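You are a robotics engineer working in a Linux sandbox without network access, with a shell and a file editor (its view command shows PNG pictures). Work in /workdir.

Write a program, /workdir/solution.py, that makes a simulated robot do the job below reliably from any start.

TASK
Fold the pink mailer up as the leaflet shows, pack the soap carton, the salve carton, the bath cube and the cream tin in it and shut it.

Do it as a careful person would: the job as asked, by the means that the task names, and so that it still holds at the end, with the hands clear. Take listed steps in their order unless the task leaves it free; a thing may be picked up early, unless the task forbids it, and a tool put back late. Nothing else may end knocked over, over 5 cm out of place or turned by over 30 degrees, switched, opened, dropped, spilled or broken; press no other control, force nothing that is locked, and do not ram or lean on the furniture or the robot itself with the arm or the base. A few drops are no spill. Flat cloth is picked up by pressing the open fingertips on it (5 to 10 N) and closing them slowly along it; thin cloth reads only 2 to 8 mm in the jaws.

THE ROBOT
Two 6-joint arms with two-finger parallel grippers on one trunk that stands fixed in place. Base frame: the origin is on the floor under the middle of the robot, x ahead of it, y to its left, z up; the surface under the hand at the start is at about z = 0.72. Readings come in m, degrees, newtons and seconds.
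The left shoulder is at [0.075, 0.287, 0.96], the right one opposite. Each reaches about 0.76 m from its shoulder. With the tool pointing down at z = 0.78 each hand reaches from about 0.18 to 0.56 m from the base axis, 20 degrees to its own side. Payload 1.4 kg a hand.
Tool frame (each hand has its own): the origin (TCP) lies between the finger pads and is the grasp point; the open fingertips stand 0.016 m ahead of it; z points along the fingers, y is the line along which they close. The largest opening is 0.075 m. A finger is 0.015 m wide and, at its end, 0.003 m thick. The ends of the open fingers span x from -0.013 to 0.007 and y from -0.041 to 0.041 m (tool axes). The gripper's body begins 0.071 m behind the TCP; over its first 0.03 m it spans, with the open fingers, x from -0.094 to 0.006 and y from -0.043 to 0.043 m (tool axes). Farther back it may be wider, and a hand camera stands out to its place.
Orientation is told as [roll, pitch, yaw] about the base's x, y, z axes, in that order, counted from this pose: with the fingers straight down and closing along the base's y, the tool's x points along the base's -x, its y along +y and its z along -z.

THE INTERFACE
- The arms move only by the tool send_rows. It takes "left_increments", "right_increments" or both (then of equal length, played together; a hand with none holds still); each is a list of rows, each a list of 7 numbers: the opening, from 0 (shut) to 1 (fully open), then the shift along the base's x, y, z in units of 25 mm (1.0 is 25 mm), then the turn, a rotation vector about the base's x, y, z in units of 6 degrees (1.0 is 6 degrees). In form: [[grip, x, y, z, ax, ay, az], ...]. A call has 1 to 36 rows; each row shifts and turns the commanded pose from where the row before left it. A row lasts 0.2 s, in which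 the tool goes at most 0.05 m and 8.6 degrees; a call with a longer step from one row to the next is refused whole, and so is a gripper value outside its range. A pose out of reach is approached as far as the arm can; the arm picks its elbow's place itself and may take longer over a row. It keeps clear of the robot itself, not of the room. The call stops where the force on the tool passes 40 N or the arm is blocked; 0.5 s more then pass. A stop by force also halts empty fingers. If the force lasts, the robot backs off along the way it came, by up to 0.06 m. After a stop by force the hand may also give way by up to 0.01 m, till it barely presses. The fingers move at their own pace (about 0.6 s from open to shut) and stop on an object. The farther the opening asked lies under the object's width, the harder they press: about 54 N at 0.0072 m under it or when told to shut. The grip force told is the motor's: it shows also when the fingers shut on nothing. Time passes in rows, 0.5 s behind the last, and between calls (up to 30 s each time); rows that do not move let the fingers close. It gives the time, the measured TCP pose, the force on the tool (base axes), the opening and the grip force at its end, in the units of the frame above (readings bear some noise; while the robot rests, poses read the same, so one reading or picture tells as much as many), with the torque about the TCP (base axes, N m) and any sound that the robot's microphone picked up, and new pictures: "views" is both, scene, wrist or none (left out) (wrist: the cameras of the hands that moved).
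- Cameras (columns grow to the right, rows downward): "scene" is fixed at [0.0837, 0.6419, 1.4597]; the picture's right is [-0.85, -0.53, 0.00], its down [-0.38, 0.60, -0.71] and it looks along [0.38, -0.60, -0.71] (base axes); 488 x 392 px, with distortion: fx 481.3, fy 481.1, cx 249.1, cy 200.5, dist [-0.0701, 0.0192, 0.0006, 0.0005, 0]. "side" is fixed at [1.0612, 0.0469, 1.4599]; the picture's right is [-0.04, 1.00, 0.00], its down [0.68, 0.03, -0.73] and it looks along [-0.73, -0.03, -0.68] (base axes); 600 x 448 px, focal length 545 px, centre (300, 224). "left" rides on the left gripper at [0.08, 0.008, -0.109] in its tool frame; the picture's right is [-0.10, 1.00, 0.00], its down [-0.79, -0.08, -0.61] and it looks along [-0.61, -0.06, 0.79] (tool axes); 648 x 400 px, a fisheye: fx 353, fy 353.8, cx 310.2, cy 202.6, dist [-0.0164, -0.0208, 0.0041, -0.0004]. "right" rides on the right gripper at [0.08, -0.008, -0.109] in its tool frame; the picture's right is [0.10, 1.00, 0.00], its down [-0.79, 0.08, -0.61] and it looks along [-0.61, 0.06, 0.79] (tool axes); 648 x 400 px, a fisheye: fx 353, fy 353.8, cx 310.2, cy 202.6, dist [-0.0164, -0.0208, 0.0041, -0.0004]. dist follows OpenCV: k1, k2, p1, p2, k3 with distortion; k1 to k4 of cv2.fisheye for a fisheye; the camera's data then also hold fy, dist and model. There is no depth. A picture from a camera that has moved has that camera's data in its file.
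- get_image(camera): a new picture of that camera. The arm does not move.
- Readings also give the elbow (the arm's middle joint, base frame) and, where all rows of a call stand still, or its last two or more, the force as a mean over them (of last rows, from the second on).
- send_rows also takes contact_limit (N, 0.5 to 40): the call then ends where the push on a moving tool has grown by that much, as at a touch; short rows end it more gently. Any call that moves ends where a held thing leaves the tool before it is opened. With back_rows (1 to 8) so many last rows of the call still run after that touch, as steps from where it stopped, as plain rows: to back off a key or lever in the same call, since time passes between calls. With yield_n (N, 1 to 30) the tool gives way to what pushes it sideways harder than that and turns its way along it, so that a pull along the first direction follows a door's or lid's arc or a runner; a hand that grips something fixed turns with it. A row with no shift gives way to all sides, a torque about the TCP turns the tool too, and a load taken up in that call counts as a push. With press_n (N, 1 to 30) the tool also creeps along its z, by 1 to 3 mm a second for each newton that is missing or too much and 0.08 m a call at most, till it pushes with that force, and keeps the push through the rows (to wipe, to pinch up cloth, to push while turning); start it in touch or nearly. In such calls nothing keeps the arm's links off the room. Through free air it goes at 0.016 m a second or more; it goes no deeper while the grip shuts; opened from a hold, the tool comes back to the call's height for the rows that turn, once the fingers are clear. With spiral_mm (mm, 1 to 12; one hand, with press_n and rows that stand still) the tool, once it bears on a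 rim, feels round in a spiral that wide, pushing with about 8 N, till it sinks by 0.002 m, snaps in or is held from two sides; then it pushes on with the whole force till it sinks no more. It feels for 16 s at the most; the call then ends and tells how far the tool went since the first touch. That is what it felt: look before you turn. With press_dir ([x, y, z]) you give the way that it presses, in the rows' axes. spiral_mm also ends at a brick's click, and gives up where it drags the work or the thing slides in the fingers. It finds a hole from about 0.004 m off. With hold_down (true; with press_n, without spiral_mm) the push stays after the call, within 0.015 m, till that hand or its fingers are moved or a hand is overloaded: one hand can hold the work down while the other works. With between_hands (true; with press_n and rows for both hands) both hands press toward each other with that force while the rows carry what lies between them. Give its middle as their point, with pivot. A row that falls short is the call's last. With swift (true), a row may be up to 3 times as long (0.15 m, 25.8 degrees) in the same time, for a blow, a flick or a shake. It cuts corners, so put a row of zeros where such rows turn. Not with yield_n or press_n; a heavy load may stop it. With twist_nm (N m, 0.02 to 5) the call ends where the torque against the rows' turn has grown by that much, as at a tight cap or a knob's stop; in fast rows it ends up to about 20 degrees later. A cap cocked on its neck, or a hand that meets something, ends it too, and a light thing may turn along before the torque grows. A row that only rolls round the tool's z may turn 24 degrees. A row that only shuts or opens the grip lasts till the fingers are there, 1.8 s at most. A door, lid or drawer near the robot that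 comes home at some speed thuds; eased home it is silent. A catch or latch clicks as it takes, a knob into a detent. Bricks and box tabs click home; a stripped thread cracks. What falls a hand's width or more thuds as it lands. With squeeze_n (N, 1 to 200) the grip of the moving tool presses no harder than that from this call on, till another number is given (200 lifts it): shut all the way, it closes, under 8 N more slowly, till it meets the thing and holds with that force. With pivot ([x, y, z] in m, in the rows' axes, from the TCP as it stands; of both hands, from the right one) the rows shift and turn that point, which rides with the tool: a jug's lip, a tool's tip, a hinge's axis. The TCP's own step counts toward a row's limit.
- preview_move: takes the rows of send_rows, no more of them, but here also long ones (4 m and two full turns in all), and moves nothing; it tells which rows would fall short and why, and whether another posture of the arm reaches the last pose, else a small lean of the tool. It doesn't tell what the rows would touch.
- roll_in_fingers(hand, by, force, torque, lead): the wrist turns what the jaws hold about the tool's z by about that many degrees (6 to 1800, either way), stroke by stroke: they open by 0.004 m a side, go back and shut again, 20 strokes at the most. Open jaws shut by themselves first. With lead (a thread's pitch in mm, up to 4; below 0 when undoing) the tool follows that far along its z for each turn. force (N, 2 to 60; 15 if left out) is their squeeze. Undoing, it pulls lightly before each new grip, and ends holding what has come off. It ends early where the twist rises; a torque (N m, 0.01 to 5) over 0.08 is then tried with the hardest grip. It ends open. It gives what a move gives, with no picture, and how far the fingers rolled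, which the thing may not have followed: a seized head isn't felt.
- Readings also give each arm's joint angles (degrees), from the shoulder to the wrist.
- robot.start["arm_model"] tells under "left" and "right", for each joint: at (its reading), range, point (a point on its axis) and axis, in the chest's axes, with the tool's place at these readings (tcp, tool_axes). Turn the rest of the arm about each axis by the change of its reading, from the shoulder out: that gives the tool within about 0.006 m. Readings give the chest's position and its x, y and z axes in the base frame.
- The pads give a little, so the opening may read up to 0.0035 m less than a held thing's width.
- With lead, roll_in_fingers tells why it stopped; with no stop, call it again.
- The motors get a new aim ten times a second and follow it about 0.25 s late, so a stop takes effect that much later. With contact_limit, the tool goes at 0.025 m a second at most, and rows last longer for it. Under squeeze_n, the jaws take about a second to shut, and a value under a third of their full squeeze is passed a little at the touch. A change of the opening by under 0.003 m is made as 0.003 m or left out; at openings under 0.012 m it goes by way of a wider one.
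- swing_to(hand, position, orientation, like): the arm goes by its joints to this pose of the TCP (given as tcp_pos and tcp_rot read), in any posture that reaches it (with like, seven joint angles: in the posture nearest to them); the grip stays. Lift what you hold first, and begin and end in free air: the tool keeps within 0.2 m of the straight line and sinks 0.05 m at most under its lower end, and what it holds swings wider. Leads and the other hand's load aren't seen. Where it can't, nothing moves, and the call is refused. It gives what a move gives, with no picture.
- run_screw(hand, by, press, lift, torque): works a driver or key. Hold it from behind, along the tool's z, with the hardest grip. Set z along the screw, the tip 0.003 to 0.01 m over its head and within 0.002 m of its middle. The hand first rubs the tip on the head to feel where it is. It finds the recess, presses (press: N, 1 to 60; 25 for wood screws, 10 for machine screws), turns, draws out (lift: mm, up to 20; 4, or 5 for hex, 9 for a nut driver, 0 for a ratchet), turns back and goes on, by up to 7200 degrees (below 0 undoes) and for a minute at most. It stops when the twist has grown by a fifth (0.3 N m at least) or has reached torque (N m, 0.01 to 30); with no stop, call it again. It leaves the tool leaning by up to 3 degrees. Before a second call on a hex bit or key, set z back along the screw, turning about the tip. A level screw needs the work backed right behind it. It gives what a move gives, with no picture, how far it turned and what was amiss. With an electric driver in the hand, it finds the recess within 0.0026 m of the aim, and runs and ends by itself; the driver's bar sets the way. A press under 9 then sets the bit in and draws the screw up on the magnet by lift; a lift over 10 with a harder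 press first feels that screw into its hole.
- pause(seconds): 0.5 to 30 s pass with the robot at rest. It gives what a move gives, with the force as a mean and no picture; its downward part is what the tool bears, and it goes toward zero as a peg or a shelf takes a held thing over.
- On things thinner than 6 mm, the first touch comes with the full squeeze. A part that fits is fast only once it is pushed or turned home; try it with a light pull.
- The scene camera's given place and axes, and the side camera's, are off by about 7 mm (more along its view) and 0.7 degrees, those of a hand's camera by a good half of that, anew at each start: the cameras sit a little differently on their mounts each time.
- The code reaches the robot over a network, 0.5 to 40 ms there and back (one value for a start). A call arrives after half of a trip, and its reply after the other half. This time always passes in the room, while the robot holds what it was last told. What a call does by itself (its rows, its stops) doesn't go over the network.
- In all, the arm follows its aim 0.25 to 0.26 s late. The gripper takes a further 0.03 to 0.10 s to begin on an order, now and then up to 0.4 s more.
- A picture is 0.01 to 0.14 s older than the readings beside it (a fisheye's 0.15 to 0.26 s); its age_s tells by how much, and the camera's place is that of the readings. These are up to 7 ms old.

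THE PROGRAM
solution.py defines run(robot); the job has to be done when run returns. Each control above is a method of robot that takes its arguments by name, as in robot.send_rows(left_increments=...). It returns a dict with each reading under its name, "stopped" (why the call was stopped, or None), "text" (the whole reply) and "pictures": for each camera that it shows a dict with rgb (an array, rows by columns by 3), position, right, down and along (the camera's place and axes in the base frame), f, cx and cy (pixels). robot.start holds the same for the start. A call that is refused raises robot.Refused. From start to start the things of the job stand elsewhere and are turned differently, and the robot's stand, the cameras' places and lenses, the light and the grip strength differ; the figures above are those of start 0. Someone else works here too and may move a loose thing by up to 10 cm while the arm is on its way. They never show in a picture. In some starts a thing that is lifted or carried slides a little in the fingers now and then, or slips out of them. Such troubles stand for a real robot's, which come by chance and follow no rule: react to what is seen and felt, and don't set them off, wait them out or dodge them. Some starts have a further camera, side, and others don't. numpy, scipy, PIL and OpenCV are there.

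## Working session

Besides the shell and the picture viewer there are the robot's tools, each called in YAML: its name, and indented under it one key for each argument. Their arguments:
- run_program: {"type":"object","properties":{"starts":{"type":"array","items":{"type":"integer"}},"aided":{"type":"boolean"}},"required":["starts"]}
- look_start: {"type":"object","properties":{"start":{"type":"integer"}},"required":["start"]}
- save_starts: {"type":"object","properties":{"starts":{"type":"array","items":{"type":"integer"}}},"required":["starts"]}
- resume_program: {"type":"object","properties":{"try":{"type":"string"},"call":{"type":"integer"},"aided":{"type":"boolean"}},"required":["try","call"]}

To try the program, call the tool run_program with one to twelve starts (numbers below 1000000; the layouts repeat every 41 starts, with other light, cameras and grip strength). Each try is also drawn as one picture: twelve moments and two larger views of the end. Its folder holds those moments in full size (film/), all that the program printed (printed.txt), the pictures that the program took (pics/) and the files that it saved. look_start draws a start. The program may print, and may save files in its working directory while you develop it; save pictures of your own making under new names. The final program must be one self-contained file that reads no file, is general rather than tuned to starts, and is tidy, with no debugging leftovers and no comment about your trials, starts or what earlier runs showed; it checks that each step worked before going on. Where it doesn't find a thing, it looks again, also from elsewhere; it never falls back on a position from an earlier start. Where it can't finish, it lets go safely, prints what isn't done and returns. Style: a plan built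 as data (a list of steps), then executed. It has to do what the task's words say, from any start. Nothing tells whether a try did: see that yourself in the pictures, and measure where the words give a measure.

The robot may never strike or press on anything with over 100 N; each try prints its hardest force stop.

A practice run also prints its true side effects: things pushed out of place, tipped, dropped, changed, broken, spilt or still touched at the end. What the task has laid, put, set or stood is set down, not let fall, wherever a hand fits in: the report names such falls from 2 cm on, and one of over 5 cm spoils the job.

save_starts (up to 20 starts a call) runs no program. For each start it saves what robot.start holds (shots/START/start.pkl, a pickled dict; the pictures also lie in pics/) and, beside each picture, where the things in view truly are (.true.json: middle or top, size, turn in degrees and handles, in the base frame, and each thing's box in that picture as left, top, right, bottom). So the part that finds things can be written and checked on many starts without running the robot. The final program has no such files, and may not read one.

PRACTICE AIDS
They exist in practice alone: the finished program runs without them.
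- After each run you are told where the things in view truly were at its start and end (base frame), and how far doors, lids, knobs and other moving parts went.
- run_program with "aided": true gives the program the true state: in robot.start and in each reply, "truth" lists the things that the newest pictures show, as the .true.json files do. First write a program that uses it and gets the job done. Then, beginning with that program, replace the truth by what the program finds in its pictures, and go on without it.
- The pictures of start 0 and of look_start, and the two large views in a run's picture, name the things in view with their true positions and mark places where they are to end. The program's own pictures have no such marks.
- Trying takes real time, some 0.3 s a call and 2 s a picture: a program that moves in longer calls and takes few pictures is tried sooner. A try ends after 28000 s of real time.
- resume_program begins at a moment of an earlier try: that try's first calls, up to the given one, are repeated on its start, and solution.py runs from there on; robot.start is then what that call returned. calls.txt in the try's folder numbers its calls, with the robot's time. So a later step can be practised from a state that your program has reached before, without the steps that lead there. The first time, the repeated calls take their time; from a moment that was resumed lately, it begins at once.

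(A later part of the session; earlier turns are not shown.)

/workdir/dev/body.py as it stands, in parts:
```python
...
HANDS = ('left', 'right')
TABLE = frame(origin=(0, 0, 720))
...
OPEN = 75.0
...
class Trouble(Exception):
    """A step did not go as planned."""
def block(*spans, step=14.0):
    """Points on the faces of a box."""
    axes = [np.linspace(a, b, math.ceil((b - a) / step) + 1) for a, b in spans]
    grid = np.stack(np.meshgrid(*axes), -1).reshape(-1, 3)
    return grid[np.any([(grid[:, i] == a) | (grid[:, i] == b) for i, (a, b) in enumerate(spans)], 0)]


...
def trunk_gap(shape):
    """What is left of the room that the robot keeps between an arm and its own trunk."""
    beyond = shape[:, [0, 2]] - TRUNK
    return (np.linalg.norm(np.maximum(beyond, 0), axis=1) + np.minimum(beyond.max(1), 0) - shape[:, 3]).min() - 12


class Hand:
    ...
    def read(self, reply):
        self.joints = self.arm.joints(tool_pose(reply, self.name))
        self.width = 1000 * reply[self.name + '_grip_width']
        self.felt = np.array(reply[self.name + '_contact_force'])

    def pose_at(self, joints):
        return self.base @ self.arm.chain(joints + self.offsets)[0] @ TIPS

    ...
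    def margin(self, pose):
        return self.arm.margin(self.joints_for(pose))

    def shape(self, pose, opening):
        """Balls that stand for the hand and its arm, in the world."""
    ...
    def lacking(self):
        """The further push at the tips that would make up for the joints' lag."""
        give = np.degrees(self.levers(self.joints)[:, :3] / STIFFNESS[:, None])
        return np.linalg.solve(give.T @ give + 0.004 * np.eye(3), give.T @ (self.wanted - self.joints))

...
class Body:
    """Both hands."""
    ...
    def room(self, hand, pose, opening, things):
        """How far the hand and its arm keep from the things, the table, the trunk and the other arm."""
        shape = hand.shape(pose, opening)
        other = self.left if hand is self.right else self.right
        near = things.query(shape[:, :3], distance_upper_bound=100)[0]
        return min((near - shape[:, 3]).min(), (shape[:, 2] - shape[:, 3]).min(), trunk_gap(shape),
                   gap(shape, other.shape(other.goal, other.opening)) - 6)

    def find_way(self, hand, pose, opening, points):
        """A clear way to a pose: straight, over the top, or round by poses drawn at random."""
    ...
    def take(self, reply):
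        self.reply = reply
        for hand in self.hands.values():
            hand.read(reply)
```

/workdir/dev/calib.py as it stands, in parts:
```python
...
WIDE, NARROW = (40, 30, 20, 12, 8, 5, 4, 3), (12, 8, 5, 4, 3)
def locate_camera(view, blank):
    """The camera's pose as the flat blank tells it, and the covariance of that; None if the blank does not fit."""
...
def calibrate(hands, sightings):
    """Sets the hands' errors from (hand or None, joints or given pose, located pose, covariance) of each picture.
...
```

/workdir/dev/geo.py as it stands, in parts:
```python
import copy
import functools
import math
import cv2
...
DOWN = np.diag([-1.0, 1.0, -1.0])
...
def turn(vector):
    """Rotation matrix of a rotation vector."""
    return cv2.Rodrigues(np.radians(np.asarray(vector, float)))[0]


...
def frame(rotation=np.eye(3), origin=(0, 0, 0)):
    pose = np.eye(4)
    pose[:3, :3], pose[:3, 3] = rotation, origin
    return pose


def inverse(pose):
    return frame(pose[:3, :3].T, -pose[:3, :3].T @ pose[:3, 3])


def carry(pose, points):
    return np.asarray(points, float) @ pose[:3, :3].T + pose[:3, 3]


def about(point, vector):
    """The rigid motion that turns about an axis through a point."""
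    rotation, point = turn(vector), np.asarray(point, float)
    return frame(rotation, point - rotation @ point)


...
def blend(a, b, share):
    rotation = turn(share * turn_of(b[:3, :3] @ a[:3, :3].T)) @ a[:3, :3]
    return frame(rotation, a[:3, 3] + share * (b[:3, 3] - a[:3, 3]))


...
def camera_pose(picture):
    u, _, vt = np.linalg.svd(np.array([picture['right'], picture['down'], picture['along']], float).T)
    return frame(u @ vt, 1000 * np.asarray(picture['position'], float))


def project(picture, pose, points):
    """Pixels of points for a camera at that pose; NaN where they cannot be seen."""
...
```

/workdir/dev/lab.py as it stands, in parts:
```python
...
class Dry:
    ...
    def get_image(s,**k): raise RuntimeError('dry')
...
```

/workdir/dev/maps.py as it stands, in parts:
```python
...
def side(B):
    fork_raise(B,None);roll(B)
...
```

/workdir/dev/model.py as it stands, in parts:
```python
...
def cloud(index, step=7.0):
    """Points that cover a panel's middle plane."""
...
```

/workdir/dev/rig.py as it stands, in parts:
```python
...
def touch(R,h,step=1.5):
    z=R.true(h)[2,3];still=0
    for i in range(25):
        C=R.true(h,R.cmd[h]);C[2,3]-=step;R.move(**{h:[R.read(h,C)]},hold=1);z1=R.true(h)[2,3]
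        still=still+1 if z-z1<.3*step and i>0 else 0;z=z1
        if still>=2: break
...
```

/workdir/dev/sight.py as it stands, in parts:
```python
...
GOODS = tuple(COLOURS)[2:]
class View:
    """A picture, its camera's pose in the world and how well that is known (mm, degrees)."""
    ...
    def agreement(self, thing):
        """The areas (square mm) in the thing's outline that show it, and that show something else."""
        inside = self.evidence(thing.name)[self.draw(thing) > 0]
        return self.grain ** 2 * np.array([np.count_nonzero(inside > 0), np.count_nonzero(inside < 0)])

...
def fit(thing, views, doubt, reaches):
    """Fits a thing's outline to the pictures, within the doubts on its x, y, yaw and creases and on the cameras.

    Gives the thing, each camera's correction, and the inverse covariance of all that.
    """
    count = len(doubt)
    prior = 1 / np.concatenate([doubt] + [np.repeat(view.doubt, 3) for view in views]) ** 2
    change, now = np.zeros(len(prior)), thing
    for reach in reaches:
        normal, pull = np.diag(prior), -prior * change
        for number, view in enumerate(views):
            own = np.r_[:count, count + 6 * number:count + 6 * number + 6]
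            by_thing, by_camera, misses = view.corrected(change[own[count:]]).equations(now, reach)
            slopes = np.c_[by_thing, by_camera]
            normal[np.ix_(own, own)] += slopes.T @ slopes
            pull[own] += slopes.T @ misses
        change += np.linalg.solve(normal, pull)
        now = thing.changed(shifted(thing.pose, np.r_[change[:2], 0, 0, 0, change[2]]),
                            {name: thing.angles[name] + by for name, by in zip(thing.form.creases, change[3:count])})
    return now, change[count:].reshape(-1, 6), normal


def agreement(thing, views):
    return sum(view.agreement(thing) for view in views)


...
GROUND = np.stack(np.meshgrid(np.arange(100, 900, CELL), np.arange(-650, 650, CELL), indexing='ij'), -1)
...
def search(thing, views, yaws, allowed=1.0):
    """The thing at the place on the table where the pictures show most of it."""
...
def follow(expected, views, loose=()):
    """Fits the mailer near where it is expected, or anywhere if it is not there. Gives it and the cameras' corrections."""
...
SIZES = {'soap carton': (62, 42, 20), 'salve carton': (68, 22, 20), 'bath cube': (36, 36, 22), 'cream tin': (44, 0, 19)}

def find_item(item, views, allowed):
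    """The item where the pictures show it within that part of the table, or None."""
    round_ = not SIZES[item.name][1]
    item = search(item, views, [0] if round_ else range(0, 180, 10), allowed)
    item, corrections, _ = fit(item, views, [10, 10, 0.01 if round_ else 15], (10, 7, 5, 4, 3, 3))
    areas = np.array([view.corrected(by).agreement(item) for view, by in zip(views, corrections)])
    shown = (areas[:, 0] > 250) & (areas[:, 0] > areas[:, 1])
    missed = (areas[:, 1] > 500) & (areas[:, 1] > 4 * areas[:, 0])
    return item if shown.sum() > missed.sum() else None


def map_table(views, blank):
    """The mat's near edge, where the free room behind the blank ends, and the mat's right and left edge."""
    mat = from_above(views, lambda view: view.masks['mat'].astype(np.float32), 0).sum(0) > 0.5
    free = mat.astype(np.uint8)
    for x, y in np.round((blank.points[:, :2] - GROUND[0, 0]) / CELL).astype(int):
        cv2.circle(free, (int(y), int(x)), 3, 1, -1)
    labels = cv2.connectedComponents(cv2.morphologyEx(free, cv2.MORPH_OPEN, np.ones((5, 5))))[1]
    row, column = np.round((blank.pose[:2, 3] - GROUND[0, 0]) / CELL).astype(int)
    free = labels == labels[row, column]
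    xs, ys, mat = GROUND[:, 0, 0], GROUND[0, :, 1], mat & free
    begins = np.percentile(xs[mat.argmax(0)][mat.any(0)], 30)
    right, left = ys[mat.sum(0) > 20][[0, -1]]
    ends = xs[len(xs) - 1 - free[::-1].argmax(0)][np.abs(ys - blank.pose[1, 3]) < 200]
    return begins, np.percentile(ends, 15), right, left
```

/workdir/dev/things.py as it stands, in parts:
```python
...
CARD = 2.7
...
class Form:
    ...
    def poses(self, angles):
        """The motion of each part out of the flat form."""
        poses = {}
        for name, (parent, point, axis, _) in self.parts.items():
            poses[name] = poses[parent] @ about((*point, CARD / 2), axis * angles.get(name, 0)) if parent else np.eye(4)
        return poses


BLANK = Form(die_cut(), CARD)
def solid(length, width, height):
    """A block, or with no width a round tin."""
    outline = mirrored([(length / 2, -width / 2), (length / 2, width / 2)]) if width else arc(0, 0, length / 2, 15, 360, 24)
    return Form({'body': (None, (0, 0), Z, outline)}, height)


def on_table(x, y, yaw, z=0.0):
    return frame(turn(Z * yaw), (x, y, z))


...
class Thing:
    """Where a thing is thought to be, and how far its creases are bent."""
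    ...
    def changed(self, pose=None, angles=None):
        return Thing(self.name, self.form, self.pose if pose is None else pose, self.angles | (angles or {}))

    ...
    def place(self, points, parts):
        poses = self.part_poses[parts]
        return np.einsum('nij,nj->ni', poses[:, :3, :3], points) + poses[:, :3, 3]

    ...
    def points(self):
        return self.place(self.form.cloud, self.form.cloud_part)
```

```bash
cd /workdir/dev; python3 - <<'E'
s=open('sight.py').read()
s=s.replace('''    ends = xs[len(xs) - 1 - free[::-1].argmax(0)][np.abs(ys - blank.pose[1, 3]) < 200]
    return begins, np.percentile(ends, 15), right, left
''','''    free = cv2.morphologyEx(free.astype(np.uint8), cv2.MORPH_CLOSE, np.ones((15, 15)))
    free[-1] = 0
    ends = xs[row + free[row:].argmin(0)][np.abs(ys - blank.pose[1, 3]) < 160]
    return begins, np.percentile(ends, 25), right, left
''')
open('sight.py','w').write(s)
E
cat > job.py <<'E'
from calib import *

# ---------------------------------------------------------------- the job's state, and looking at it


def tilted(yaw=0, out=0, back=0):
    """A hand that points down with its camera toward -y, turned by yaw, its top then leant toward +x and +y."""
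    return turn([-back, out, 0]) @ turn(Z * (90 + yaw)) @ DOWN


def at(point, rotation, tip=(0, 0, 0)):
    """The hand's pose that brings one of its own points to a point."""
    return frame(rotation, np.asarray(point, float) - rotation @ np.asarray(tip, float))


def moved(pose, x=0, y=0, z=0):
    return frame(origin=(x, y, z)) @ pose


def drawn_back(pose, by):
    return pose @ frame(origin=-by * Z)


def load(*force):
    """A waypoint that only changes the push."""
    return None, None, force


def jaws(opening):
    """A waypoint that only changes the opening."""
    return None, opening


LID_ROOM = block((-150, 150), (-170, 200), (0, 215), step=25)


class Job:
    """The robot, and what it knows of the things on the table."""

    def __init__(self, robot):
        self.robot, self.body = robot, Body(robot)
        self.fixed = {name: inverse(TABLE) @ camera_pose(picture)
                      for name, picture in robot.start['pictures'].items() if name not in HANDS}
        self.calibrated = False
        self.mailer, self.items, self.packed = None, {}, set()
        self.near, self.far, self.right, self.left = 100.0, 900.0, -650.0, 650.0
        self.keep_free = np.zeros((0, 2))
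        self.watching = {}

    def require(self, condition, complaint):
        if not condition:
            raise Trouble(complaint)

    def move(self, paths, **options):
        for hand in paths:
            self.watching.pop(hand.name, None)
        return self.body.move(paths, **options)

    def pause(self, seconds):
        self.body.take(self.robot.pause(seconds=seconds))

    def obstacles(self, but=None):
        wall = block((self.far, self.far), (self.right, self.left), (0, 300), step=20)
        things = [self.mailer, *(item for name, item in self.items.items() if name != but)]
        return np.concatenate([wall + np.outer(wall[:, 2], X) / 5, *(thing.points for thing in things)])

    def travel(self, hand, pose, opening, speed=40.0, wait=0, but=None):
        way = self.body.find_way(hand, pose, opening, self.obstacles(but))
        self.move({hand: [(step, opening, np.zeros(6)) for step in way]}, speed=speed, wait=wait)

    def view(self, camera, picture=None):
        picture = picture or self.robot.get_image(camera=camera)['pictures'][camera]
        hand = self.body.hands.get(camera)
        balls = np.concatenate([arm.shape(arm.pose, arm.width) for arm in self.body.hands.values() if arm is not hand])
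        balls = balls[(balls[:, 3] > 0) | (np.arange(len(balls)) % 5 == 0)]
        if hand:
            return View(picture, hand.pose @ hand.camera, (1.2, 0.3) if self.calibrated else (30, 5), balls, hand)
        return View(picture, self.fixed[camera], (0.7, 0.1) if self.calibrated else (7, 0.7), balls)

    def views(self, hands):
        return [self.view(camera) for camera in (*(hand.name for hand in hands), *self.fixed)]

    def watch_pose(self, hand):
        """A pose beside the mailer, clear of its lid's swing, from which the hand's camera sees much of it."""
        picture, centre = self.robot.start['pictures'][hand.name], self.mailer.pose[:3, 3]
        options = []
        for heading, far, height, lean in itertools.product((55, 70, 85, 100), (200, 240), (130, 170), (15, 25, 35)):
            swing = turn(Z * hand.side * heading)
            pose = frame(swing @ turn(-Y * lean) @ DOWN, centre + swing @ [-far, 0, height])
            if hand.margin(pose) > 8:
                column, row = project(picture, pose @ hand.camera, self.mailer.points[::10]).T
                options.append((np.mean((row > 0) & (row < 200) & (column > 0) & (column < 648)) - far / 2000, pose))
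        things = cKDTree(np.r_[self.obstacles(), carry(self.mailer.pose, LID_ROOM)])
        for _, pose in sorted(options, key=lambda option: -option[0]):
            if self.body.room(hand, pose, 0, things) > 22:
                return pose
        raise Trouble(f'there is no place for the {hand.name} hand to watch from')

    def stand_back(self, *hands):
        """Brings the hands to where they watch the mailer."""
        for hand in hands:
            then = self.watching.get(hand.name)
            if then is None or np.abs(carry(then, LID_ROOM) - carry(self.mailer.pose, LID_ROOM)).max() > 18:
                self.travel(hand, self.watch_pose(hand), 0, wait=1)
                self.watching[hand.name] = self.mailer.pose

    def look(self, hands, loose=()):
        """Finds the mailer anew, with these creases taken as unknown. Gives how far it was off, and the views."""
        views, before = self.views(hands), self.mailer
        found = follow(before, views, loose)[0]
        right, wrong = agreement(found, views)
        self.mailer = before.changed(found.pose, {crease: found.angles[crease] for crease in loose})
        self.require(right > 4 * wrong + 2000, 'the mailer is not seen well')
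        return np.abs(carry(found.pose, BLANK.cloud[:300:20]) - carry(before.pose, BLANK.cloud[:300:20])).max(), views

    def survey(self, loose=()):
        hands = list(self.body.hands.values())
        self.stand_back(*hands)
        return self.look(hands, loose)[1]

    def on_mat(self, margin=0):
        x, y = GROUND[..., 0], GROUND[..., 1]
        return (x > self.near + margin) & (x < self.far - margin) & (y > self.right + margin) & (y < self.left - margin)

    def find_items(self, views, names):
        """Looks for these items all over the table; gives the names of those that do not show."""
        found = {name: find_item(Thing(name, FORMS[name], np.eye(4)), views, self.on_mat(-30)) for name in names}
        self.items.update({name: item for name, item in found.items() if item})
        return [name for name, item in found.items() if not item]

    def seek_items(self, names):
        """Looks for these items from above either side of the table till all are found."""
        missing = self.find_items(self.views([]), names)
        for aside, ahead in ((300, 330), (420, 400), (220, 400), (380, 280)):
            for hand in self.body.hands.values() if missing else ():
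                with contextlib.suppress(Trouble):
                    self.travel(hand, frame(turn(-Y * 20) @ DOWN, (ahead, -hand.side * aside, 150)), OPEN, wait=1)
                    missing = self.find_items([self.view(hand.name)], missing)
        self.require(not missing, f'the {" and the ".join(missing)} cannot be found')

    def calibration_poses(self, hand, draw):
        """Poses of many kinds from which the hand's camera sees a good part of the flat blank."""
        picture, centre = self.robot.start['pictures'][hand.name], self.mailer.pose[:3, 3]
        things = cKDTree(self.obstacles())
        for _ in range(4000):
            rotation = turn([hand.side * draw.uniform(-15, 55), draw.uniform(-35, 15), 0]) @ turn(
                Z * hand.side * draw.uniform(-70, 110)) @ DOWN
            pose = frame(rotation, centre + draw.uniform([-120, -50, 65], [100, 200, 170]) * [1, -hand.side, 1])
            if hand.margin(pose) > 8 and pose[0, 3] < centre[0] + 100:
                column, row = project(picture, pose @ hand.camera, carry(self.mailer.pose, BLANK.rim)).T
                seen = (row > 0) & (row < 240) & (column > 0) & (column < 648)
                if seen.mean() > 0.5 and np.ptp(BLANK.rim[seen, 0]) > 300 and self.body.room(hand, pose, OPEN, things) > 55:
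                    yield pose

    def get_bearings(self):
        """Finds the blank, works out the errors of arms and cameras from pictures of it, and maps the table."""
        hands, stiff = list(self.body.hands.values()), np.r_[30, 30, 10, np.full(len(BLANK.creases), 0.01)]
        self.calibrated = False
        views = self.views(hands)
        self.mailer = fit(search(Thing('mailer', BLANK, np.eye(4)), views, range(-180, 180, 5)), views, stiff, WIDE)[0]
        self.far = self.mailer.pose[0, 3] + 290
        shots, draw = [], np.random.default_rng(0)

        def note(view, camera):
            located = locate_camera(view, self.mailer)
            if located:
                shots.append((camera, view, view.hand.joints if view.hand else view.pose, *located))

        for view, camera in zip(views, (*HANDS, *self.fixed)):
            note(view, camera)
        for hand, other in (hands, hands[::-1]):
            self.stand_back(other)
            for pose in itertools.islice(self.calibration_poses(hand, draw), 22):
                if sum(shot[0] == hand.name for shot in shots) < 11:
                    with contextlib.suppress(Trouble):
                        self.travel(hand, pose, OPEN, wait=1)
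                        note(self.view(hand.name), hand.name)
        self.stand_back(*hands)
        for camera in (*HANDS, *self.fixed):
            note(self.view(camera), camera)
        self.require(all(sum(shot[0] == name for shot in shots) > 5 for name in HANDS), 'the blank is not seen well')
        motion, miss = calibrate(hands, [(view.hand, *rest) for _, view, *rest in shots])
        for hand in hands:
            hand.goal = hand.pose_at(hand.wanted)
        self.mailer = self.mailer.changed(motion @ self.mailer.pose)
        self.require(miss < 1.2, 'the pictures of the blank do not agree')
        located = {}
        for camera, view, _, pose, _ in shots:
            view.pose, view.doubt = motion @ pose, (1.2, 0.3)
            located[camera] = view.pose
        self.fixed = {camera: located[camera] for camera in self.fixed if camera in located}
        self.calibrated = True
        views = [shot[1] for shot in shots]
        self.near, self.far, self.right, self.left = map_table(views, self.mailer)
        missing = self.find_items(views, GOODS)
        if missing:
            self.seek_items(missing)

    def let_go(self):
        """Takes all push off, opens the fingers a little and draws the hands back from whatever they touch."""
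        for hand in self.body.hands.values():
            if hand.name not in self.watching:
                opening = min(OPEN, hand.width + 16)
                with contextlib.suppress(Trouble):
                    self.move({hand: [(hand.pose, None, np.zeros(6)), jaws(opening)]}, wait=2, squeeze_n=200)
                for pose in (moved(drawn_back(hand.goal, 55), z=10), moved(hand.goal, z=55), drawn_back(hand.goal, 30)):
                    with contextlib.suppress(Trouble):
                        self.move({hand: [pose]}, speed=10, wait=1)
                        break


class Side:
    """One hand at its side of the mailer. Poses are given as for the right side and are mirrored for the left."""

    def __init__(self, job, name):
        self.job, self.name, self.hand = job, name, job.body.hands[name]
        self.mirror, self.mirror_tool = np.diag([self.hand.side, 1, 1, 1]), np.diag([1, self.hand.side, 1, 1])

    @property
    def other(self):
        return Side(self.job, HANDS[self.name == 'left'])

    @property
    def axes(self):
        return (self.job.mailer.pose @ self.mirror)[:3, :3]

    @property
    def here(self):
        return self.mirror @ inverse(self.job.mailer.pose) @ self.hand.goal @ self.mirror_tool

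    def world(self, pose):
        return self.job.mailer.pose @ self.mirror @ pose @ self.mirror_tool

    def crease(self, name):
        return name if name in BLANK.creases else f'{self.name} {name}'

    def angle(self, name):
        return self.job.mailer.angles[self.crease(name)]

    def expect(self, angles):
        self.job.mailer = self.job.mailer.changed(angles={self.crease(name): angle for name, angle in angles.items()})

    def go(self, *waypoints, **options):
        """Moves through waypoints: poses, or (pose, opening, push) with None for what stays."""
        path = []
        for point in waypoints:
            pose, opening, force = ((point if isinstance(point, tuple) else (point,)) + (None, None))[:3]
            if force is not None:
                force = (np.r_[force, np.zeros(6)][:6].reshape(2, 3) @ self.axes.T * [[1], [self.hand.side]]).ravel()
            path.append((None if pose is None else self.world(pose), opening, force))
        return self.job.move({self.hand: path}, **options)

    def approach(self, pose, opening, confirm=False):
        """Travels to a pose by a clear way. With confirm it then makes sure that the mailer is still in its place."""
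        self.job.travel(self.hand, self.world(pose), opening, wait=int(confirm))
        if confirm:
            before = self.job.mailer
            self.job.require(self.job.look([self.hand])[0] < 12, 'the mailer has moved')
            self.job.mailer = before.changed(blend(before.pose, self.job.mailer.pose, 0.5))

    def track(self, poses, most=9.0, within=5.0):
        """Goes from pose to pose and pushes as much harder as it takes to get there."""
        force = self.axes.T @ self.hand.force[:3]
        for pose in poses:
            for _ in range(3):
                self.go((pose, None, force), speed=7)
                force = force + 0.9 * self.axes.T @ self.hand.lacking()
                force *= min(1, most / (np.linalg.norm(force) + 1e-9))
                if np.linalg.norm((self.hand.pose - self.hand.goal)[:3, 3]) < within:
                    break


class Rehearsal(Job):
    """A stand-in for the job that only notes, in the mailer's frame, the poses that actions would take."""

    def __init__(self, job):
        self.__dict__.update(job.__dict__)
        self.body = copy.copy(job.body)
        self.body.hands = {name: copy.copy(hand) for name, hand in job.body.hands.items()}
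        self.poses, self.room = [], [carry(inverse(job.mailer.pose), job.mailer.points)]

    def move(self, paths, **options):
        for hand, path in paths.items():
            for pose, opening, _ in path:
                hand.width = hand.opening = hand.opening if opening is None else opening
                if pose is not None:
                    hand.goal, local = pose, inverse(self.mailer.pose) @ pose
                    if not any(name == hand.name and np.abs(local - seen).max() < 0.05 for name, seen, _ in self.poses):
                        self.poses.append((hand.name, local, hand.opening))
        return {}

    def travel(self, hand, pose, opening, **options):
        self.move({hand: [(pose, opening, None)]})

    def look(self, hands, loose=()):
        return 0, []

    def require(self, *_):
        pass

    stand_back = survey = pause = require
E
sed -i 's/^import copy$/import contextlib\nimport copy/; s/^import math$/import itertools\nimport math/' geo.py
python3 - <<'E'
s=open('sight.py').read()
s=s.replace("\n\n\ndef find_item","\nFORMS = {name: solid(*size) for name, size in SIZES.items()}\n\n\ndef find_item")
open('sight.py','w').write(s)
E
cat > folds.py <<'E'
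from job import *

# ---------------------------------------------------------------- folding the tray


def finger(opening):
    """The end of one finger, in the hand's frame; with a negative opening, of the other."""
    return 0, opening / 2, 0


def push(force, rotation, tip):
    """Force and torque about the hand's middle for a push with one of its points."""
    return np.r_[force, np.cross(rotation @ np.asarray(tip, float), force) / 1000]


def panel(name, angles):
    return BLANK.poses(angles)[name]


def hold_down(side, x, y, rotation, force):
    side.approach(at((x, y, 28), rotation), 0)
    side.go(at((x, y, 3), rotation), load(0, 0, -force), speed=8)


def lift_off(side, x=0, z=30):
    side.go(load(), moved(side.here, x=x, z=z))


def prise_up(side, edge, y, span, roll):
    """Lifts a flat flap: one finger pins the card behind its crease while the other grips its edge and rolls it up."""
    anchor, level = (edge - span, y, CARD), math.degrees(CARD / span)

    def stand(lean, pin, toe):
        rotation = tilted(0, lean)
        return (at(anchor, rotation, finger(span)), None,
                push(-pin * Z, rotation, finger(span)) + push(-toe * Z, rotation, finger(-span)))

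    start = stand(level, 0, 0)[0]
    side.approach(moved(start, z=30), min(OPEN, span + 13), confirm=True)
    side.go(moved(start, z=8), start, stand(level, 4, 4), speed=6, wait=1)
    side.go(jaws(span), wait=3)
    side.go(stand(level, 22, 5), wait=1)
    side.go(jaws(span - 8), wait=4, squeeze_n=10)
    side.go(stand(level, 22, 2.5), stand(level, 22, 0),
            *(stand(-angle, 22, -min(2, angle / 2.5)) for angle in (0, 2, 5, *np.linspace(9, roll, 4))), wait=2)
    top, _, pin = stand(-roll, 17.6, 0)
    side.go((None, min(OPEN, span + 14), pin), (moved(top, x=4), None, ()),
            at(np.add(anchor, (4, 0, 45)), tilted(), finger(span)), squeeze_n=200)


# For each wall: the hand's slant on the ear, the ear's angle when it is taken, where and how the other hand holds
# the blank meanwhile, and the crank's way as (wall's angle, ear's angle, upward push).
CRANKS = {
    'back': (28, 66, (60, 0, tilted(0, 25, 0), 10),
             ((15, 55, 1), (30, 48, 1), (60, 28, 0), (90, 0, -1), (110, -15, -3), (125, -24, -4), (140, -30, -5))),
    'front': (43, 60, (55, -15, tilted(90, 25, -10), 8),
              ((30, 42, 0), (60, 30, 0), (75, 15, 0), (90, -8, -1), (105, -25, -3), (120, -30, -4), (142, -36, -5))),
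}


def raise_wall(side, wall):
    """Takes the wall by its ear and cranks it well past upright, so that it stands when it springs back."""
    slant, taken, holder, way = CRANKS[wall]
    s, ear, rest, fork = (1 if wall == 'back' else -1), wall + ' ear', side.angle(wall), 36

    def on_ear(bend, fold, slant=slant, along=24, height=42, opening=0, lag=0):
        rotation = turn(-Y * lag) @ turn(Z * s * slant) @ tilted(0, 90)
        return panel('right ' + ear, {wall: bend, 'right ' + ear: fold}) @ at(
            (95 + along, s * (54 + height), 0 if opening else CARD / 2), rotation, finger(-opening))

    def under(x, y, z):
        return panel(wall, {wall: rest}) @ at((x, s * y, z), turn(Z * s * 10) @ tilted(0, 52), finger(-fork))

    if side.angle(ear) < 10 and rest < 8:
        prise_up(side, 145, s * 76, 64, 29)
        side.expect({ear: 15})
    side.approach(under(160, 88, 14), fork, confirm=True)
    hold_down(side.other, *holder)
    side.go(under(150, 87, 5.5), under(135, 85, 5.5), speed=6)
    side.go(*(on_ear(rest, fold, slant * share, 38, 36, fork, lag) for fold, lag, share in
              ((30, 15, 0.45), (45, 10, 0.7), (taken, 4, 1))), on_ear(rest, taken, opening=fork), speed=6)
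    side.go(*((on_ear(rest, taken, opening=fork * share), fork * share) for share in (0.75, 0.5, 0.25, 0)), wait=3)
    side.expect({ear: taken})
    side.job.require(side.hand.width > 1.2, f'the {ear} is not in the fingers')
    lift_off(side.other, x=10, z=20)
    side.job.stand_back(side.other.hand)
    way = [(on_ear(bend, fold), None, (0, 0, force)) for bend, fold, force in way if bend > rest + 10]
    side.go(*way, speed=6)
    side.job.pause(6)
    side.go(*way[-2:-4:-1], (way[-4][0], None, ()), speed=8)
    side.go(jaws(24), jaws(24), drawn_back(side.here, 50), speed=10)
    side.expect({wall: 70, ear: -3})


# The way of the shut fingers behind each ear: its angle, how far along it and how far off it they are, and their lean.
SWEEPS = {
    'back': ((0, 66, 22, 10, 40, -30), (0, 44, 18, 7, 45, -25), (45, 42, 16, 6, 40, -30), (90, 42, 16, 4, 30, -40),
             (125, 42, 16, 5, 25, -42), (160, 42, 16, 5, 10, -45)),
    'front': ((0, 66, 22, 14, 35, -12), (0, 44, 18, 10, 35, -12), (45, 42, 16, 6, 38, -20), (90, 42, 16, 4, 38, -20),
              (125, 42, 16, 6, 35, -15), (160, 42, 16, 7, 28, -6)),
}


def fold_ears(side):
    """Sweeps both ears of one side far in, so that they spring back to a right angle."""
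    hold_down(side.other, 140, 0, tilted(60, 20, -10), 14)
    for wall, sweep in SWEEPS.items():
        s, ear, way = (1 if wall == 'back' else -1), wall + ' ear', []
        if side.angle(ear) < 60:
            for fold, along, height, off, out, back in sweep:
                pose = panel('right ' + ear, {wall: side.angle(wall), 'right ' + ear: fold})
                way.append((at(carry(pose, (95 + along, s * (54 + height), -off)), tilted(0, out, back)), 0,
                            pose[:3, 2] * 0.8 * (fold > 10)))
            side.approach(way[0][0], 0, confirm=wall == 'back')
            side.go(*way[1:], speed=8, wait=1)
            side.go((way[-2][0], 0, ()), way[-3][0], moved(way[-3][0], x=25), moved(way[-3][0], x=50, z=25), speed=12)
            side.expect({ear: 82})
    lift_off(side.other)


def start_side_wall(side):
    prise_up(side, 222.3, -26, 58.5, 35)
    side.expect({'top': 2, 'inner': 14})


def on_inner(outer, top, inner, along, y=0, off=0):
    """The inner wall's pose for these angles, and a point on its outer face."""
    pose = panel('right inner', {'right outer': outer, 'right top': top, 'right inner': inner})
    return pose, carry(pose, (163 + along, y, -off))


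def clasp(side):
    """Takes hold of a finished side wall."""
    rotation = tilted(0, 0, -28)
    side.approach(at((95, -32, 80), rotation), 30)
    side.go(at((95, -12, 40), rotation), (at((95, -12, 39), rotation), 0), wait=3, speed=10, squeeze_n=20)
    side.go(load(0, 0, -6))


def unclasp(side):
    side.go(load(), (moved(side.here, z=1), 30), moved(side.here, y=-22, z=43), squeeze_n=200, speed=12)


def stand_up_side(side):
    """Gets a finger under the side's end and swings the whole side upright to break its crease."""
    fork = 36

    def under(point, out, back):
        return at(point, tilted(0, out, back), finger(-fork))

    def behind(outer, top, out, back, along=44, off=0):
        return under(on_inner(outer, top, top, along, 0, off)[1], out, back)

    side.approach(under((235, 0, 14), 50, -8), fork, confirm=True)
    if side.other.angle('outer') < 80:
        hold_down(side.other, 55, 0, tilted(20, 15, -24), 10)
    side.go(under((225, 0, 5), 50, -8), under((212, 0, 5), 50, -8), speed=6)
    side.go(behind(6, 10, 50, -8), behind(25, 11, 50, -10), behind(50, 10, 45, -15), behind(75, 10, 40, -20),
            behind(90, 14, 35, -25), speed=8)
    side.go(behind(70, 10, 35, -25), behind(40, 9, 45, -15), behind(40, 9, 45, -15, 75, 10), speed=10)
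    side.expect({'outer': 38, 'top': 1, 'inner': 16})
    if side.other.angle('outer') < 80:
        lift_off(side.other, z=70)


def gather(side):
    """Presses this side's ears down between the fingers, which draws the front and the back wall upright."""
    rotation, flank = tilted(-90, 44, 0), (-22, 0, -18)
    force = push(-13 * Z, rotation, flank)
    side.approach(at((99, 0, 78), rotation, flank), 74, confirm=True)
    side.go(at((99, 0, 60), rotation, flank), (None, None, force), speed=6, wait=1)
    side.go((at((98, 0, 56), rotation, flank), 48), (at((97, 0, 49), rotation, flank), 22), speed=1.2, wait=1)
    side.expect({'front': 89, 'back': 90})


def roll_in(side):
    """Rolls the side over its ears, squeezes its two walls together and presses the tabs into their slots."""
    y, rest = -18, side.angle('outer')

    def astride(x, z, out=0):
        return at((x, y, z), tilted(0, out, -22))

    way = []
    for outer, top, inner, out, opening, off, force in (
            (rest + 2, 1, 17, 42, 60, 3, 0), (68, 8, 22, 35, 60, 3, 0), (80, 20, 35, 35, 60, 2, 0),
            (80, 40, 48, 18, 60, 1, 1), (80, 55, 60, 12, 60, 0, 1.5), (82, 68, 72, 6, 54, 0, 1.5)):
        pose, point = on_inner(outer, top, inner, 42, y, off)
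        way.append((at(point, tilted(0, out, -22), finger(opening)), opening, pose[:3, 2] * force))
    side.approach(at(on_inner(rest, 1, 16, 42, y, 16)[1], tilted(0, 42, -20), finger(60)), 60)
    side.go(*way, (astride(93, 14), 44, (1.5, 0, -2)), (astride(89, 8), 36, (1.5, 0, -2.5)), speed=7, wait=1)
    side.go((astride(92, 8.5), 18, (0, 0, -1)), (astride(95, 9, 3), 0, ()), wait=3, speed=1.5, squeeze_n=200)
    side.expect({'outer': 90, 'top': 90, 'inner': 90})
    for _ in range(3):
        if side.hand.width > 11.5:
            side.go(*(astride(95, 9, out) for out in (8, -4, 8, 0)), wait=1, speed=3)
    side.job.require(side.hand.width < 11.5, 'the side wall does not close')
    light = max(0, side.hand.width - 0.6)
    side.go((astride(95, 9.3), 13), wait=1)
    side.go((astride(95, 9), light), wait=3)
    for force in (10, 17, 24):
        if 'heard' in side.go((astride(94, 8 - force / 8), None, (0, 0, -force)), wait=2):
            break
    side.go((astride(95, 6), None, ()), (astride(95, 7.5), 24), wait=1)
    side.go(moved(astride(96, 75), y=-12), (astride(95, 75), 0), speed=12)
    side.go(astride(94, 62), load(0, 0, -18), wait=2, speed=5)
    side.go(load(), moved(astride(96, 85), y=-10))


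def fold_side(side):
    """Makes one double side wall, while the other hand keeps the tray square and in its place."""
    second = side.other.angle('outer') > 80
    if side.angle('outer') < 20 and side.angle('top') + side.angle('inner') < 8:
        start_side_wall(side)
    if second:
        clasp(side.other)
    if side.angle('outer') < 25:
        stand_up_side(side)
        side.job.look([side.hand], [side.crease('outer')])
        side.job.require(side.angle('outer') > 22, 'the side has not come up')
    if not second:
        gather(side.other)
    roll_in(side)
    if second:
        unclasp(side.other)
    else:
        lift_off(side.other, x=10, z=35)


# ---------------------------------------------------------------- shutting the lid
# With the back wall upright, the lid's frame is the mailer's, turned about the lid's crease.


def lid_at(angle):
    return about((0, 54, 59.05), X * angle)


def on_wing(x, y, z=108, lid=0, out=72):
    return lid_at(lid) @ at((x, y, z), tilted(90, out, 0))


def hold_lid(side):
    """Pinches the lid across its flat wing."""
    lid = side.angle('lid')
    side.approach(on_wing(155, 54, 112, lid, 68), 34, confirm=True)
    side.go(on_wing(66, 54, 94, lid, 68), speed=10)
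    side.go((on_wing(65, 54, 94, lid, 68), 0), wait=4, squeeze_n=40)
    side.job.require(side.hand.width > 1.2, 'the lid is not in the fingers')


def fold_wing(side):
    """Sweeps the wing round with one finger and pinches it flat on the lid; the hand keeps holding both."""
    lid, opening = side.angle('lid'), 42
    swing = [(38, 18)] + [(39 * math.cos(a) + 4 * math.sin(a), 4 * math.cos(a) - 39 * math.sin(a))
                          for a in np.radians([15, 35, 60, 85, 105, 122])]
    way = [lid_at(lid) @ at((87 + x, 54 + y, 112), tilted(90, 72, 0), finger(opening)) for x, y in swing]
    side.approach(moved(way[0], x=22), opening)
    side.go(way[0])
    side.track(way[1:])
    side.go((on_wing(66, 51, lid=lid), 0, ()), speed=3, wait=4, squeeze_n=40)
    side.expect({'wing': 172})
    side.job.require(side.hand.width > 3.5, 'the wing is not folded')


def release_wing(side, lid):
    side.go((on_wing(72, 44, lid=lid), 28, ()), (on_wing(88, 42, lid=lid), 36), on_wing(130, 42, lid=lid),
            speed=5, squeeze_n=200)
    side.expect({'wing': 100})


def wedge(lid, tuck, back, along, x):
    """Pose and opening with the front finger on the tuck and the rear one on the lid."""
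    front, rear = math.radians(180 - tuck - lid + back), math.radians(lid - back)
    opening = along * math.cos(front) * (math.tan(rear) + math.tan(front)) + 3
    point = carry(panel('tuck', {'back': 90, 'lid': lid, 'tuck': tuck}), (x, 216.2 + along, 0))
    return at(point, tilted(90, 0, -back), finger(opening)), opening


def on_lid(lid, back, off, opening=72):
    """Pose and opening with the rear finger on the lid, that far from its end."""
    return at(carry(lid_at(lid), (30, 55.35, 163.5 - off)), tilted(90, 0, -back), finger(-opening)), opening


def fold_tuck(side, lid):
    """Sweeps the tuck down onto the wings and keeps it there between the fingers."""
    swing = [(40, 15)] + [(r * math.cos(a) + 3 * math.sin(a), 3 * math.cos(a) - r * math.sin(a))
                          for r, a in zip((41, 41, 41, 39, 35), np.radians([15, 35, 60, 85, 105]))]
    way = [lid_at(lid) @ at((35, 54 + y, 163.5 + z), tilted(90, 0, 3 - z / 8), finger(44)) for z, y in swing]
    side.approach(moved(way[0], z=22), 44)
    side.go(way[0])
    side.track(way[1:])
    side.go((*wedge(lid, 118, 10, 28, 35), (0, 0, -5)), speed=4, wait=1)
    side.expect({'tuck': 116})


def shut_lid(side):
    """Folds the wings and the tuck, leads the tuck in behind the front wall and presses the lid down."""
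    job, other, rest = side.job, side.other, side.angle('lid')
    hold_lid(other)
    fold_wing(side)
    grip = other.here
    other.go((grip, 34, ()), drawn_back(grip, 25), moved(drawn_back(grip, 25), x=70, z=15), speed=10, wait=1, squeeze_n=200)
    job.look([other.hand])
    fold_wing(other)
    release_wing(side, rest)
    other.go(on_wing(66, 51, lid=max(17, rest)), speed=5, wait=1)
    side.expect({'lid': max(15, rest)})
    job.look([side.hand], ['lid'])
    fold_tuck(side, side.angle('lid'))
    release_wing(other, side.angle('lid'))
    other.go(moved(other.here, x=50, z=20))
    side.go((*wedge(max(28, rest), 120, 16, 28, 35), (0, -1, -5)), speed=6)
    side.expect({'lid': max(28, rest)})
    rotation = tilted(0, 48, 5)
    other.approach(at((25, 85, 45), rotation), 0)
    other.go(at((10, 70, 32), rotation), at((8, 62, 32), rotation), speed=6)
    for lid, back, force in ((45, 25, (0, 1.5, -4.5)), (58, 30, (0, 3, -3.5)), (64, 33, (0, 3.5, -3)), (70, 36, (0, 3.5, -3))):
        side.go((*wedge(lid, 122, back, 30, 30), force), speed=5)
    for pose, force in ((on_lid(72, 25, 26, 50), 3), (on_lid(76, 15, 24), 4), (on_lid(84, 12, 24), 5), (on_lid(90, 10, 24), 12)):
        side.go((*pose, (0, 0, -force)), speed=4, wait=1)
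    job.pause(8)
    side.go(load(), on_lid(60, 10, 24)[0], speed=4)
    other.go(at((25, 90, 50), rotation), speed=8)
    side.expect({'lid': 90, 'tuck': 88})
E
cat > /tmp/t.py <<'E'
from folds import *
import pickle,time
np.set_printoptions(precision=1,suppress=True,linewidth=190)
class Rb: start=pickle.load(open('/workdir/shots/37/start.pkl','rb'))
job=Job(Rb);job.mailer=Thing('mailer',BLANK,on_table(400,0,-90))
def sl(poses,M):
    v=(99,'')
    for i,(n,T,w) in enumerate(poses):
        h=job.body.hands[n];P=M@T;m=h.margin(P);v=min(v,(m,f'{n[0]}{i}j'))
        if m<0: break
        if P[0,3]<420: v=min(v,(trunk_gap(h.shape(P,w))/2,f'{n[0]}{i}t'))
    return v
def show(poses,xs=range(320,481,20),ys=range(-120,121,40),yaws=range(-130,-49,5),thr=4):
    print(len(poses),''.join(f'{y:<21d}' for y in ys))
    for x in xs:
        o=[]
        for y in ys:
            v=[(sl(poses,on_table(x,y,a)),a) for a in yaws];b=max(v);ok=[a for s,a in v if s[0]>=thr]
            o.append((f'{b[0][0]:3.0f}{b[0][1]}@{-b[1]}'+(f'({-ok[-1]}-{-ok[0]})' if ok else '') if b[0][0]>0 else '  .').ljust(21))
        print(x,''.join(o))
def reh(f):
    r=Rehearsal(job);f(Side(r,'right'),Side(r,'left'));job.mailer=r.mailer;return r.poses
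show(reh(lambda r,l:raise_wall(r,'back')),xs=(300,320,340,360))
show(reh(lambda r,l:raise_wall(r,'front')),xs=(320,340,380,420,440))
show(reh(lambda r,l:(fold_ears(r),fold_ears(l),start_side_wall(r),start_side_wall(l),fold_side(r),fold_side(l))),xs=range(360,481,20))
show(reh(lambda r,l:shut_lid(r)),xs=range(340,481,20))
E
python3 - < /tmp/t.py
```

```text
34 -120                 -80                  -40                  0                    40                   80                   120                  
300   .                    .                    5r32j@100(100-100)   9r32j@95(95-100)    12r9j@95(90-100)      2r9j@100             .                  
320   .                    3r32t@110            9r32j@105(105-105)  15r32j@100(95-105)    9r32t@105(95-105)    1r9j@110             .                  
340   0r32j@120            7r32j@110(110-110)  12r32j@105(105-110)  14r9j@105(100-115)    7r32t@115(105-115)   1r9j@120             .                  
360   5r32j@120(120-120)   8r32j@115(110-115)  13r32j@110(105-120)  11r32j@115(105-120)   5r9j@120(120-120)    2r9j@130             .                  
34 -120                 -80                  -40                  0                    40                   80                   120                  
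320   .                    .                    .                    .                    .                    .                    .                  
340   8r20t@55(55-55)      8r20t@55(55-55)      8r20t@55(55-55)      5r32j@55(55-55)      2l25t@50             .                    .                  
380   8r20t@65(60-65)      8r20t@65(60-65)      7r32j@60(60-60)      3r32j@55             1r32j@55             .                    .                  
420   8r32j@70(70-75)      5r32j@70(70-70)      4r32j@65             .                    .                    .                    .                  
440   6r32j@75(75-75)      5r32j@70(70-70)      .                    .                    .                    .                    .                  
140 -120                 -80                  -40                  0                    40                   80                   120                  
360   .                    .                    .                    .                    .                    .                    .                  
380   .                    .                    2l79j@90             4l29t@90             4l29t@90             4l29t@90             4l29t@90           
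400   .                    3l79j@95             4r10t@95            11l79j@90(90-90)     14l29t@90(90-90)     12r47j@90(90-90)      .                  
420   .                    5l79j@95(95-100)    12l79j@95(90-100)    14r10t@95(85-100)    17r47j@90(80-100)     9r47j@85(80-100)     .                  
440   .                    2l59j@95            14r10t@100(90-105)   20r47j@95(85-105)    14l79j@85(80-105)     2r47j@85             .                  
460   .                    .                   12l59j@105(90-105)   16r47j@95(85-100)    10r47j@85(80-100)     .                    .                  
480   .                    .                    .                   13l59j@90(85-100)     .                    .                    .                  
53 -120                 -80                  -40                  0                    40                   80                   120                  
340   .                    6r3j@100(100-105)   13r48t@95(90-95)     12r48t@85(85-85)      8r3j@75(75-75)       .                    .                  
360   .                    9r3j@100(100-100)   13l38j@95(90-95)     13r3j@85(85-85)       7r3j@75(75-80)       .                    .                  
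380   .                    2r3j@95             13l38j@95(90-95)     13r3j@85(85-90)       9l38j@80(80-80)      .                    .                  
400   .                    3l52j@95            13l38j@95(90-95)     13r3j@85(85-90)       9r27j@80(80-80)      .                    .                  
420   .                    .                   10r3j@90(90-90)      13r3j@85(85-90)       .                    .                    .                  
440   .                    .                    .                    8r3j@85(85-85)       .                    .                    .                  
460   .                    .                    .                    .                    .                    .                    .                  
480   .                    .                    .                    .                    .                    .                    .                  
```

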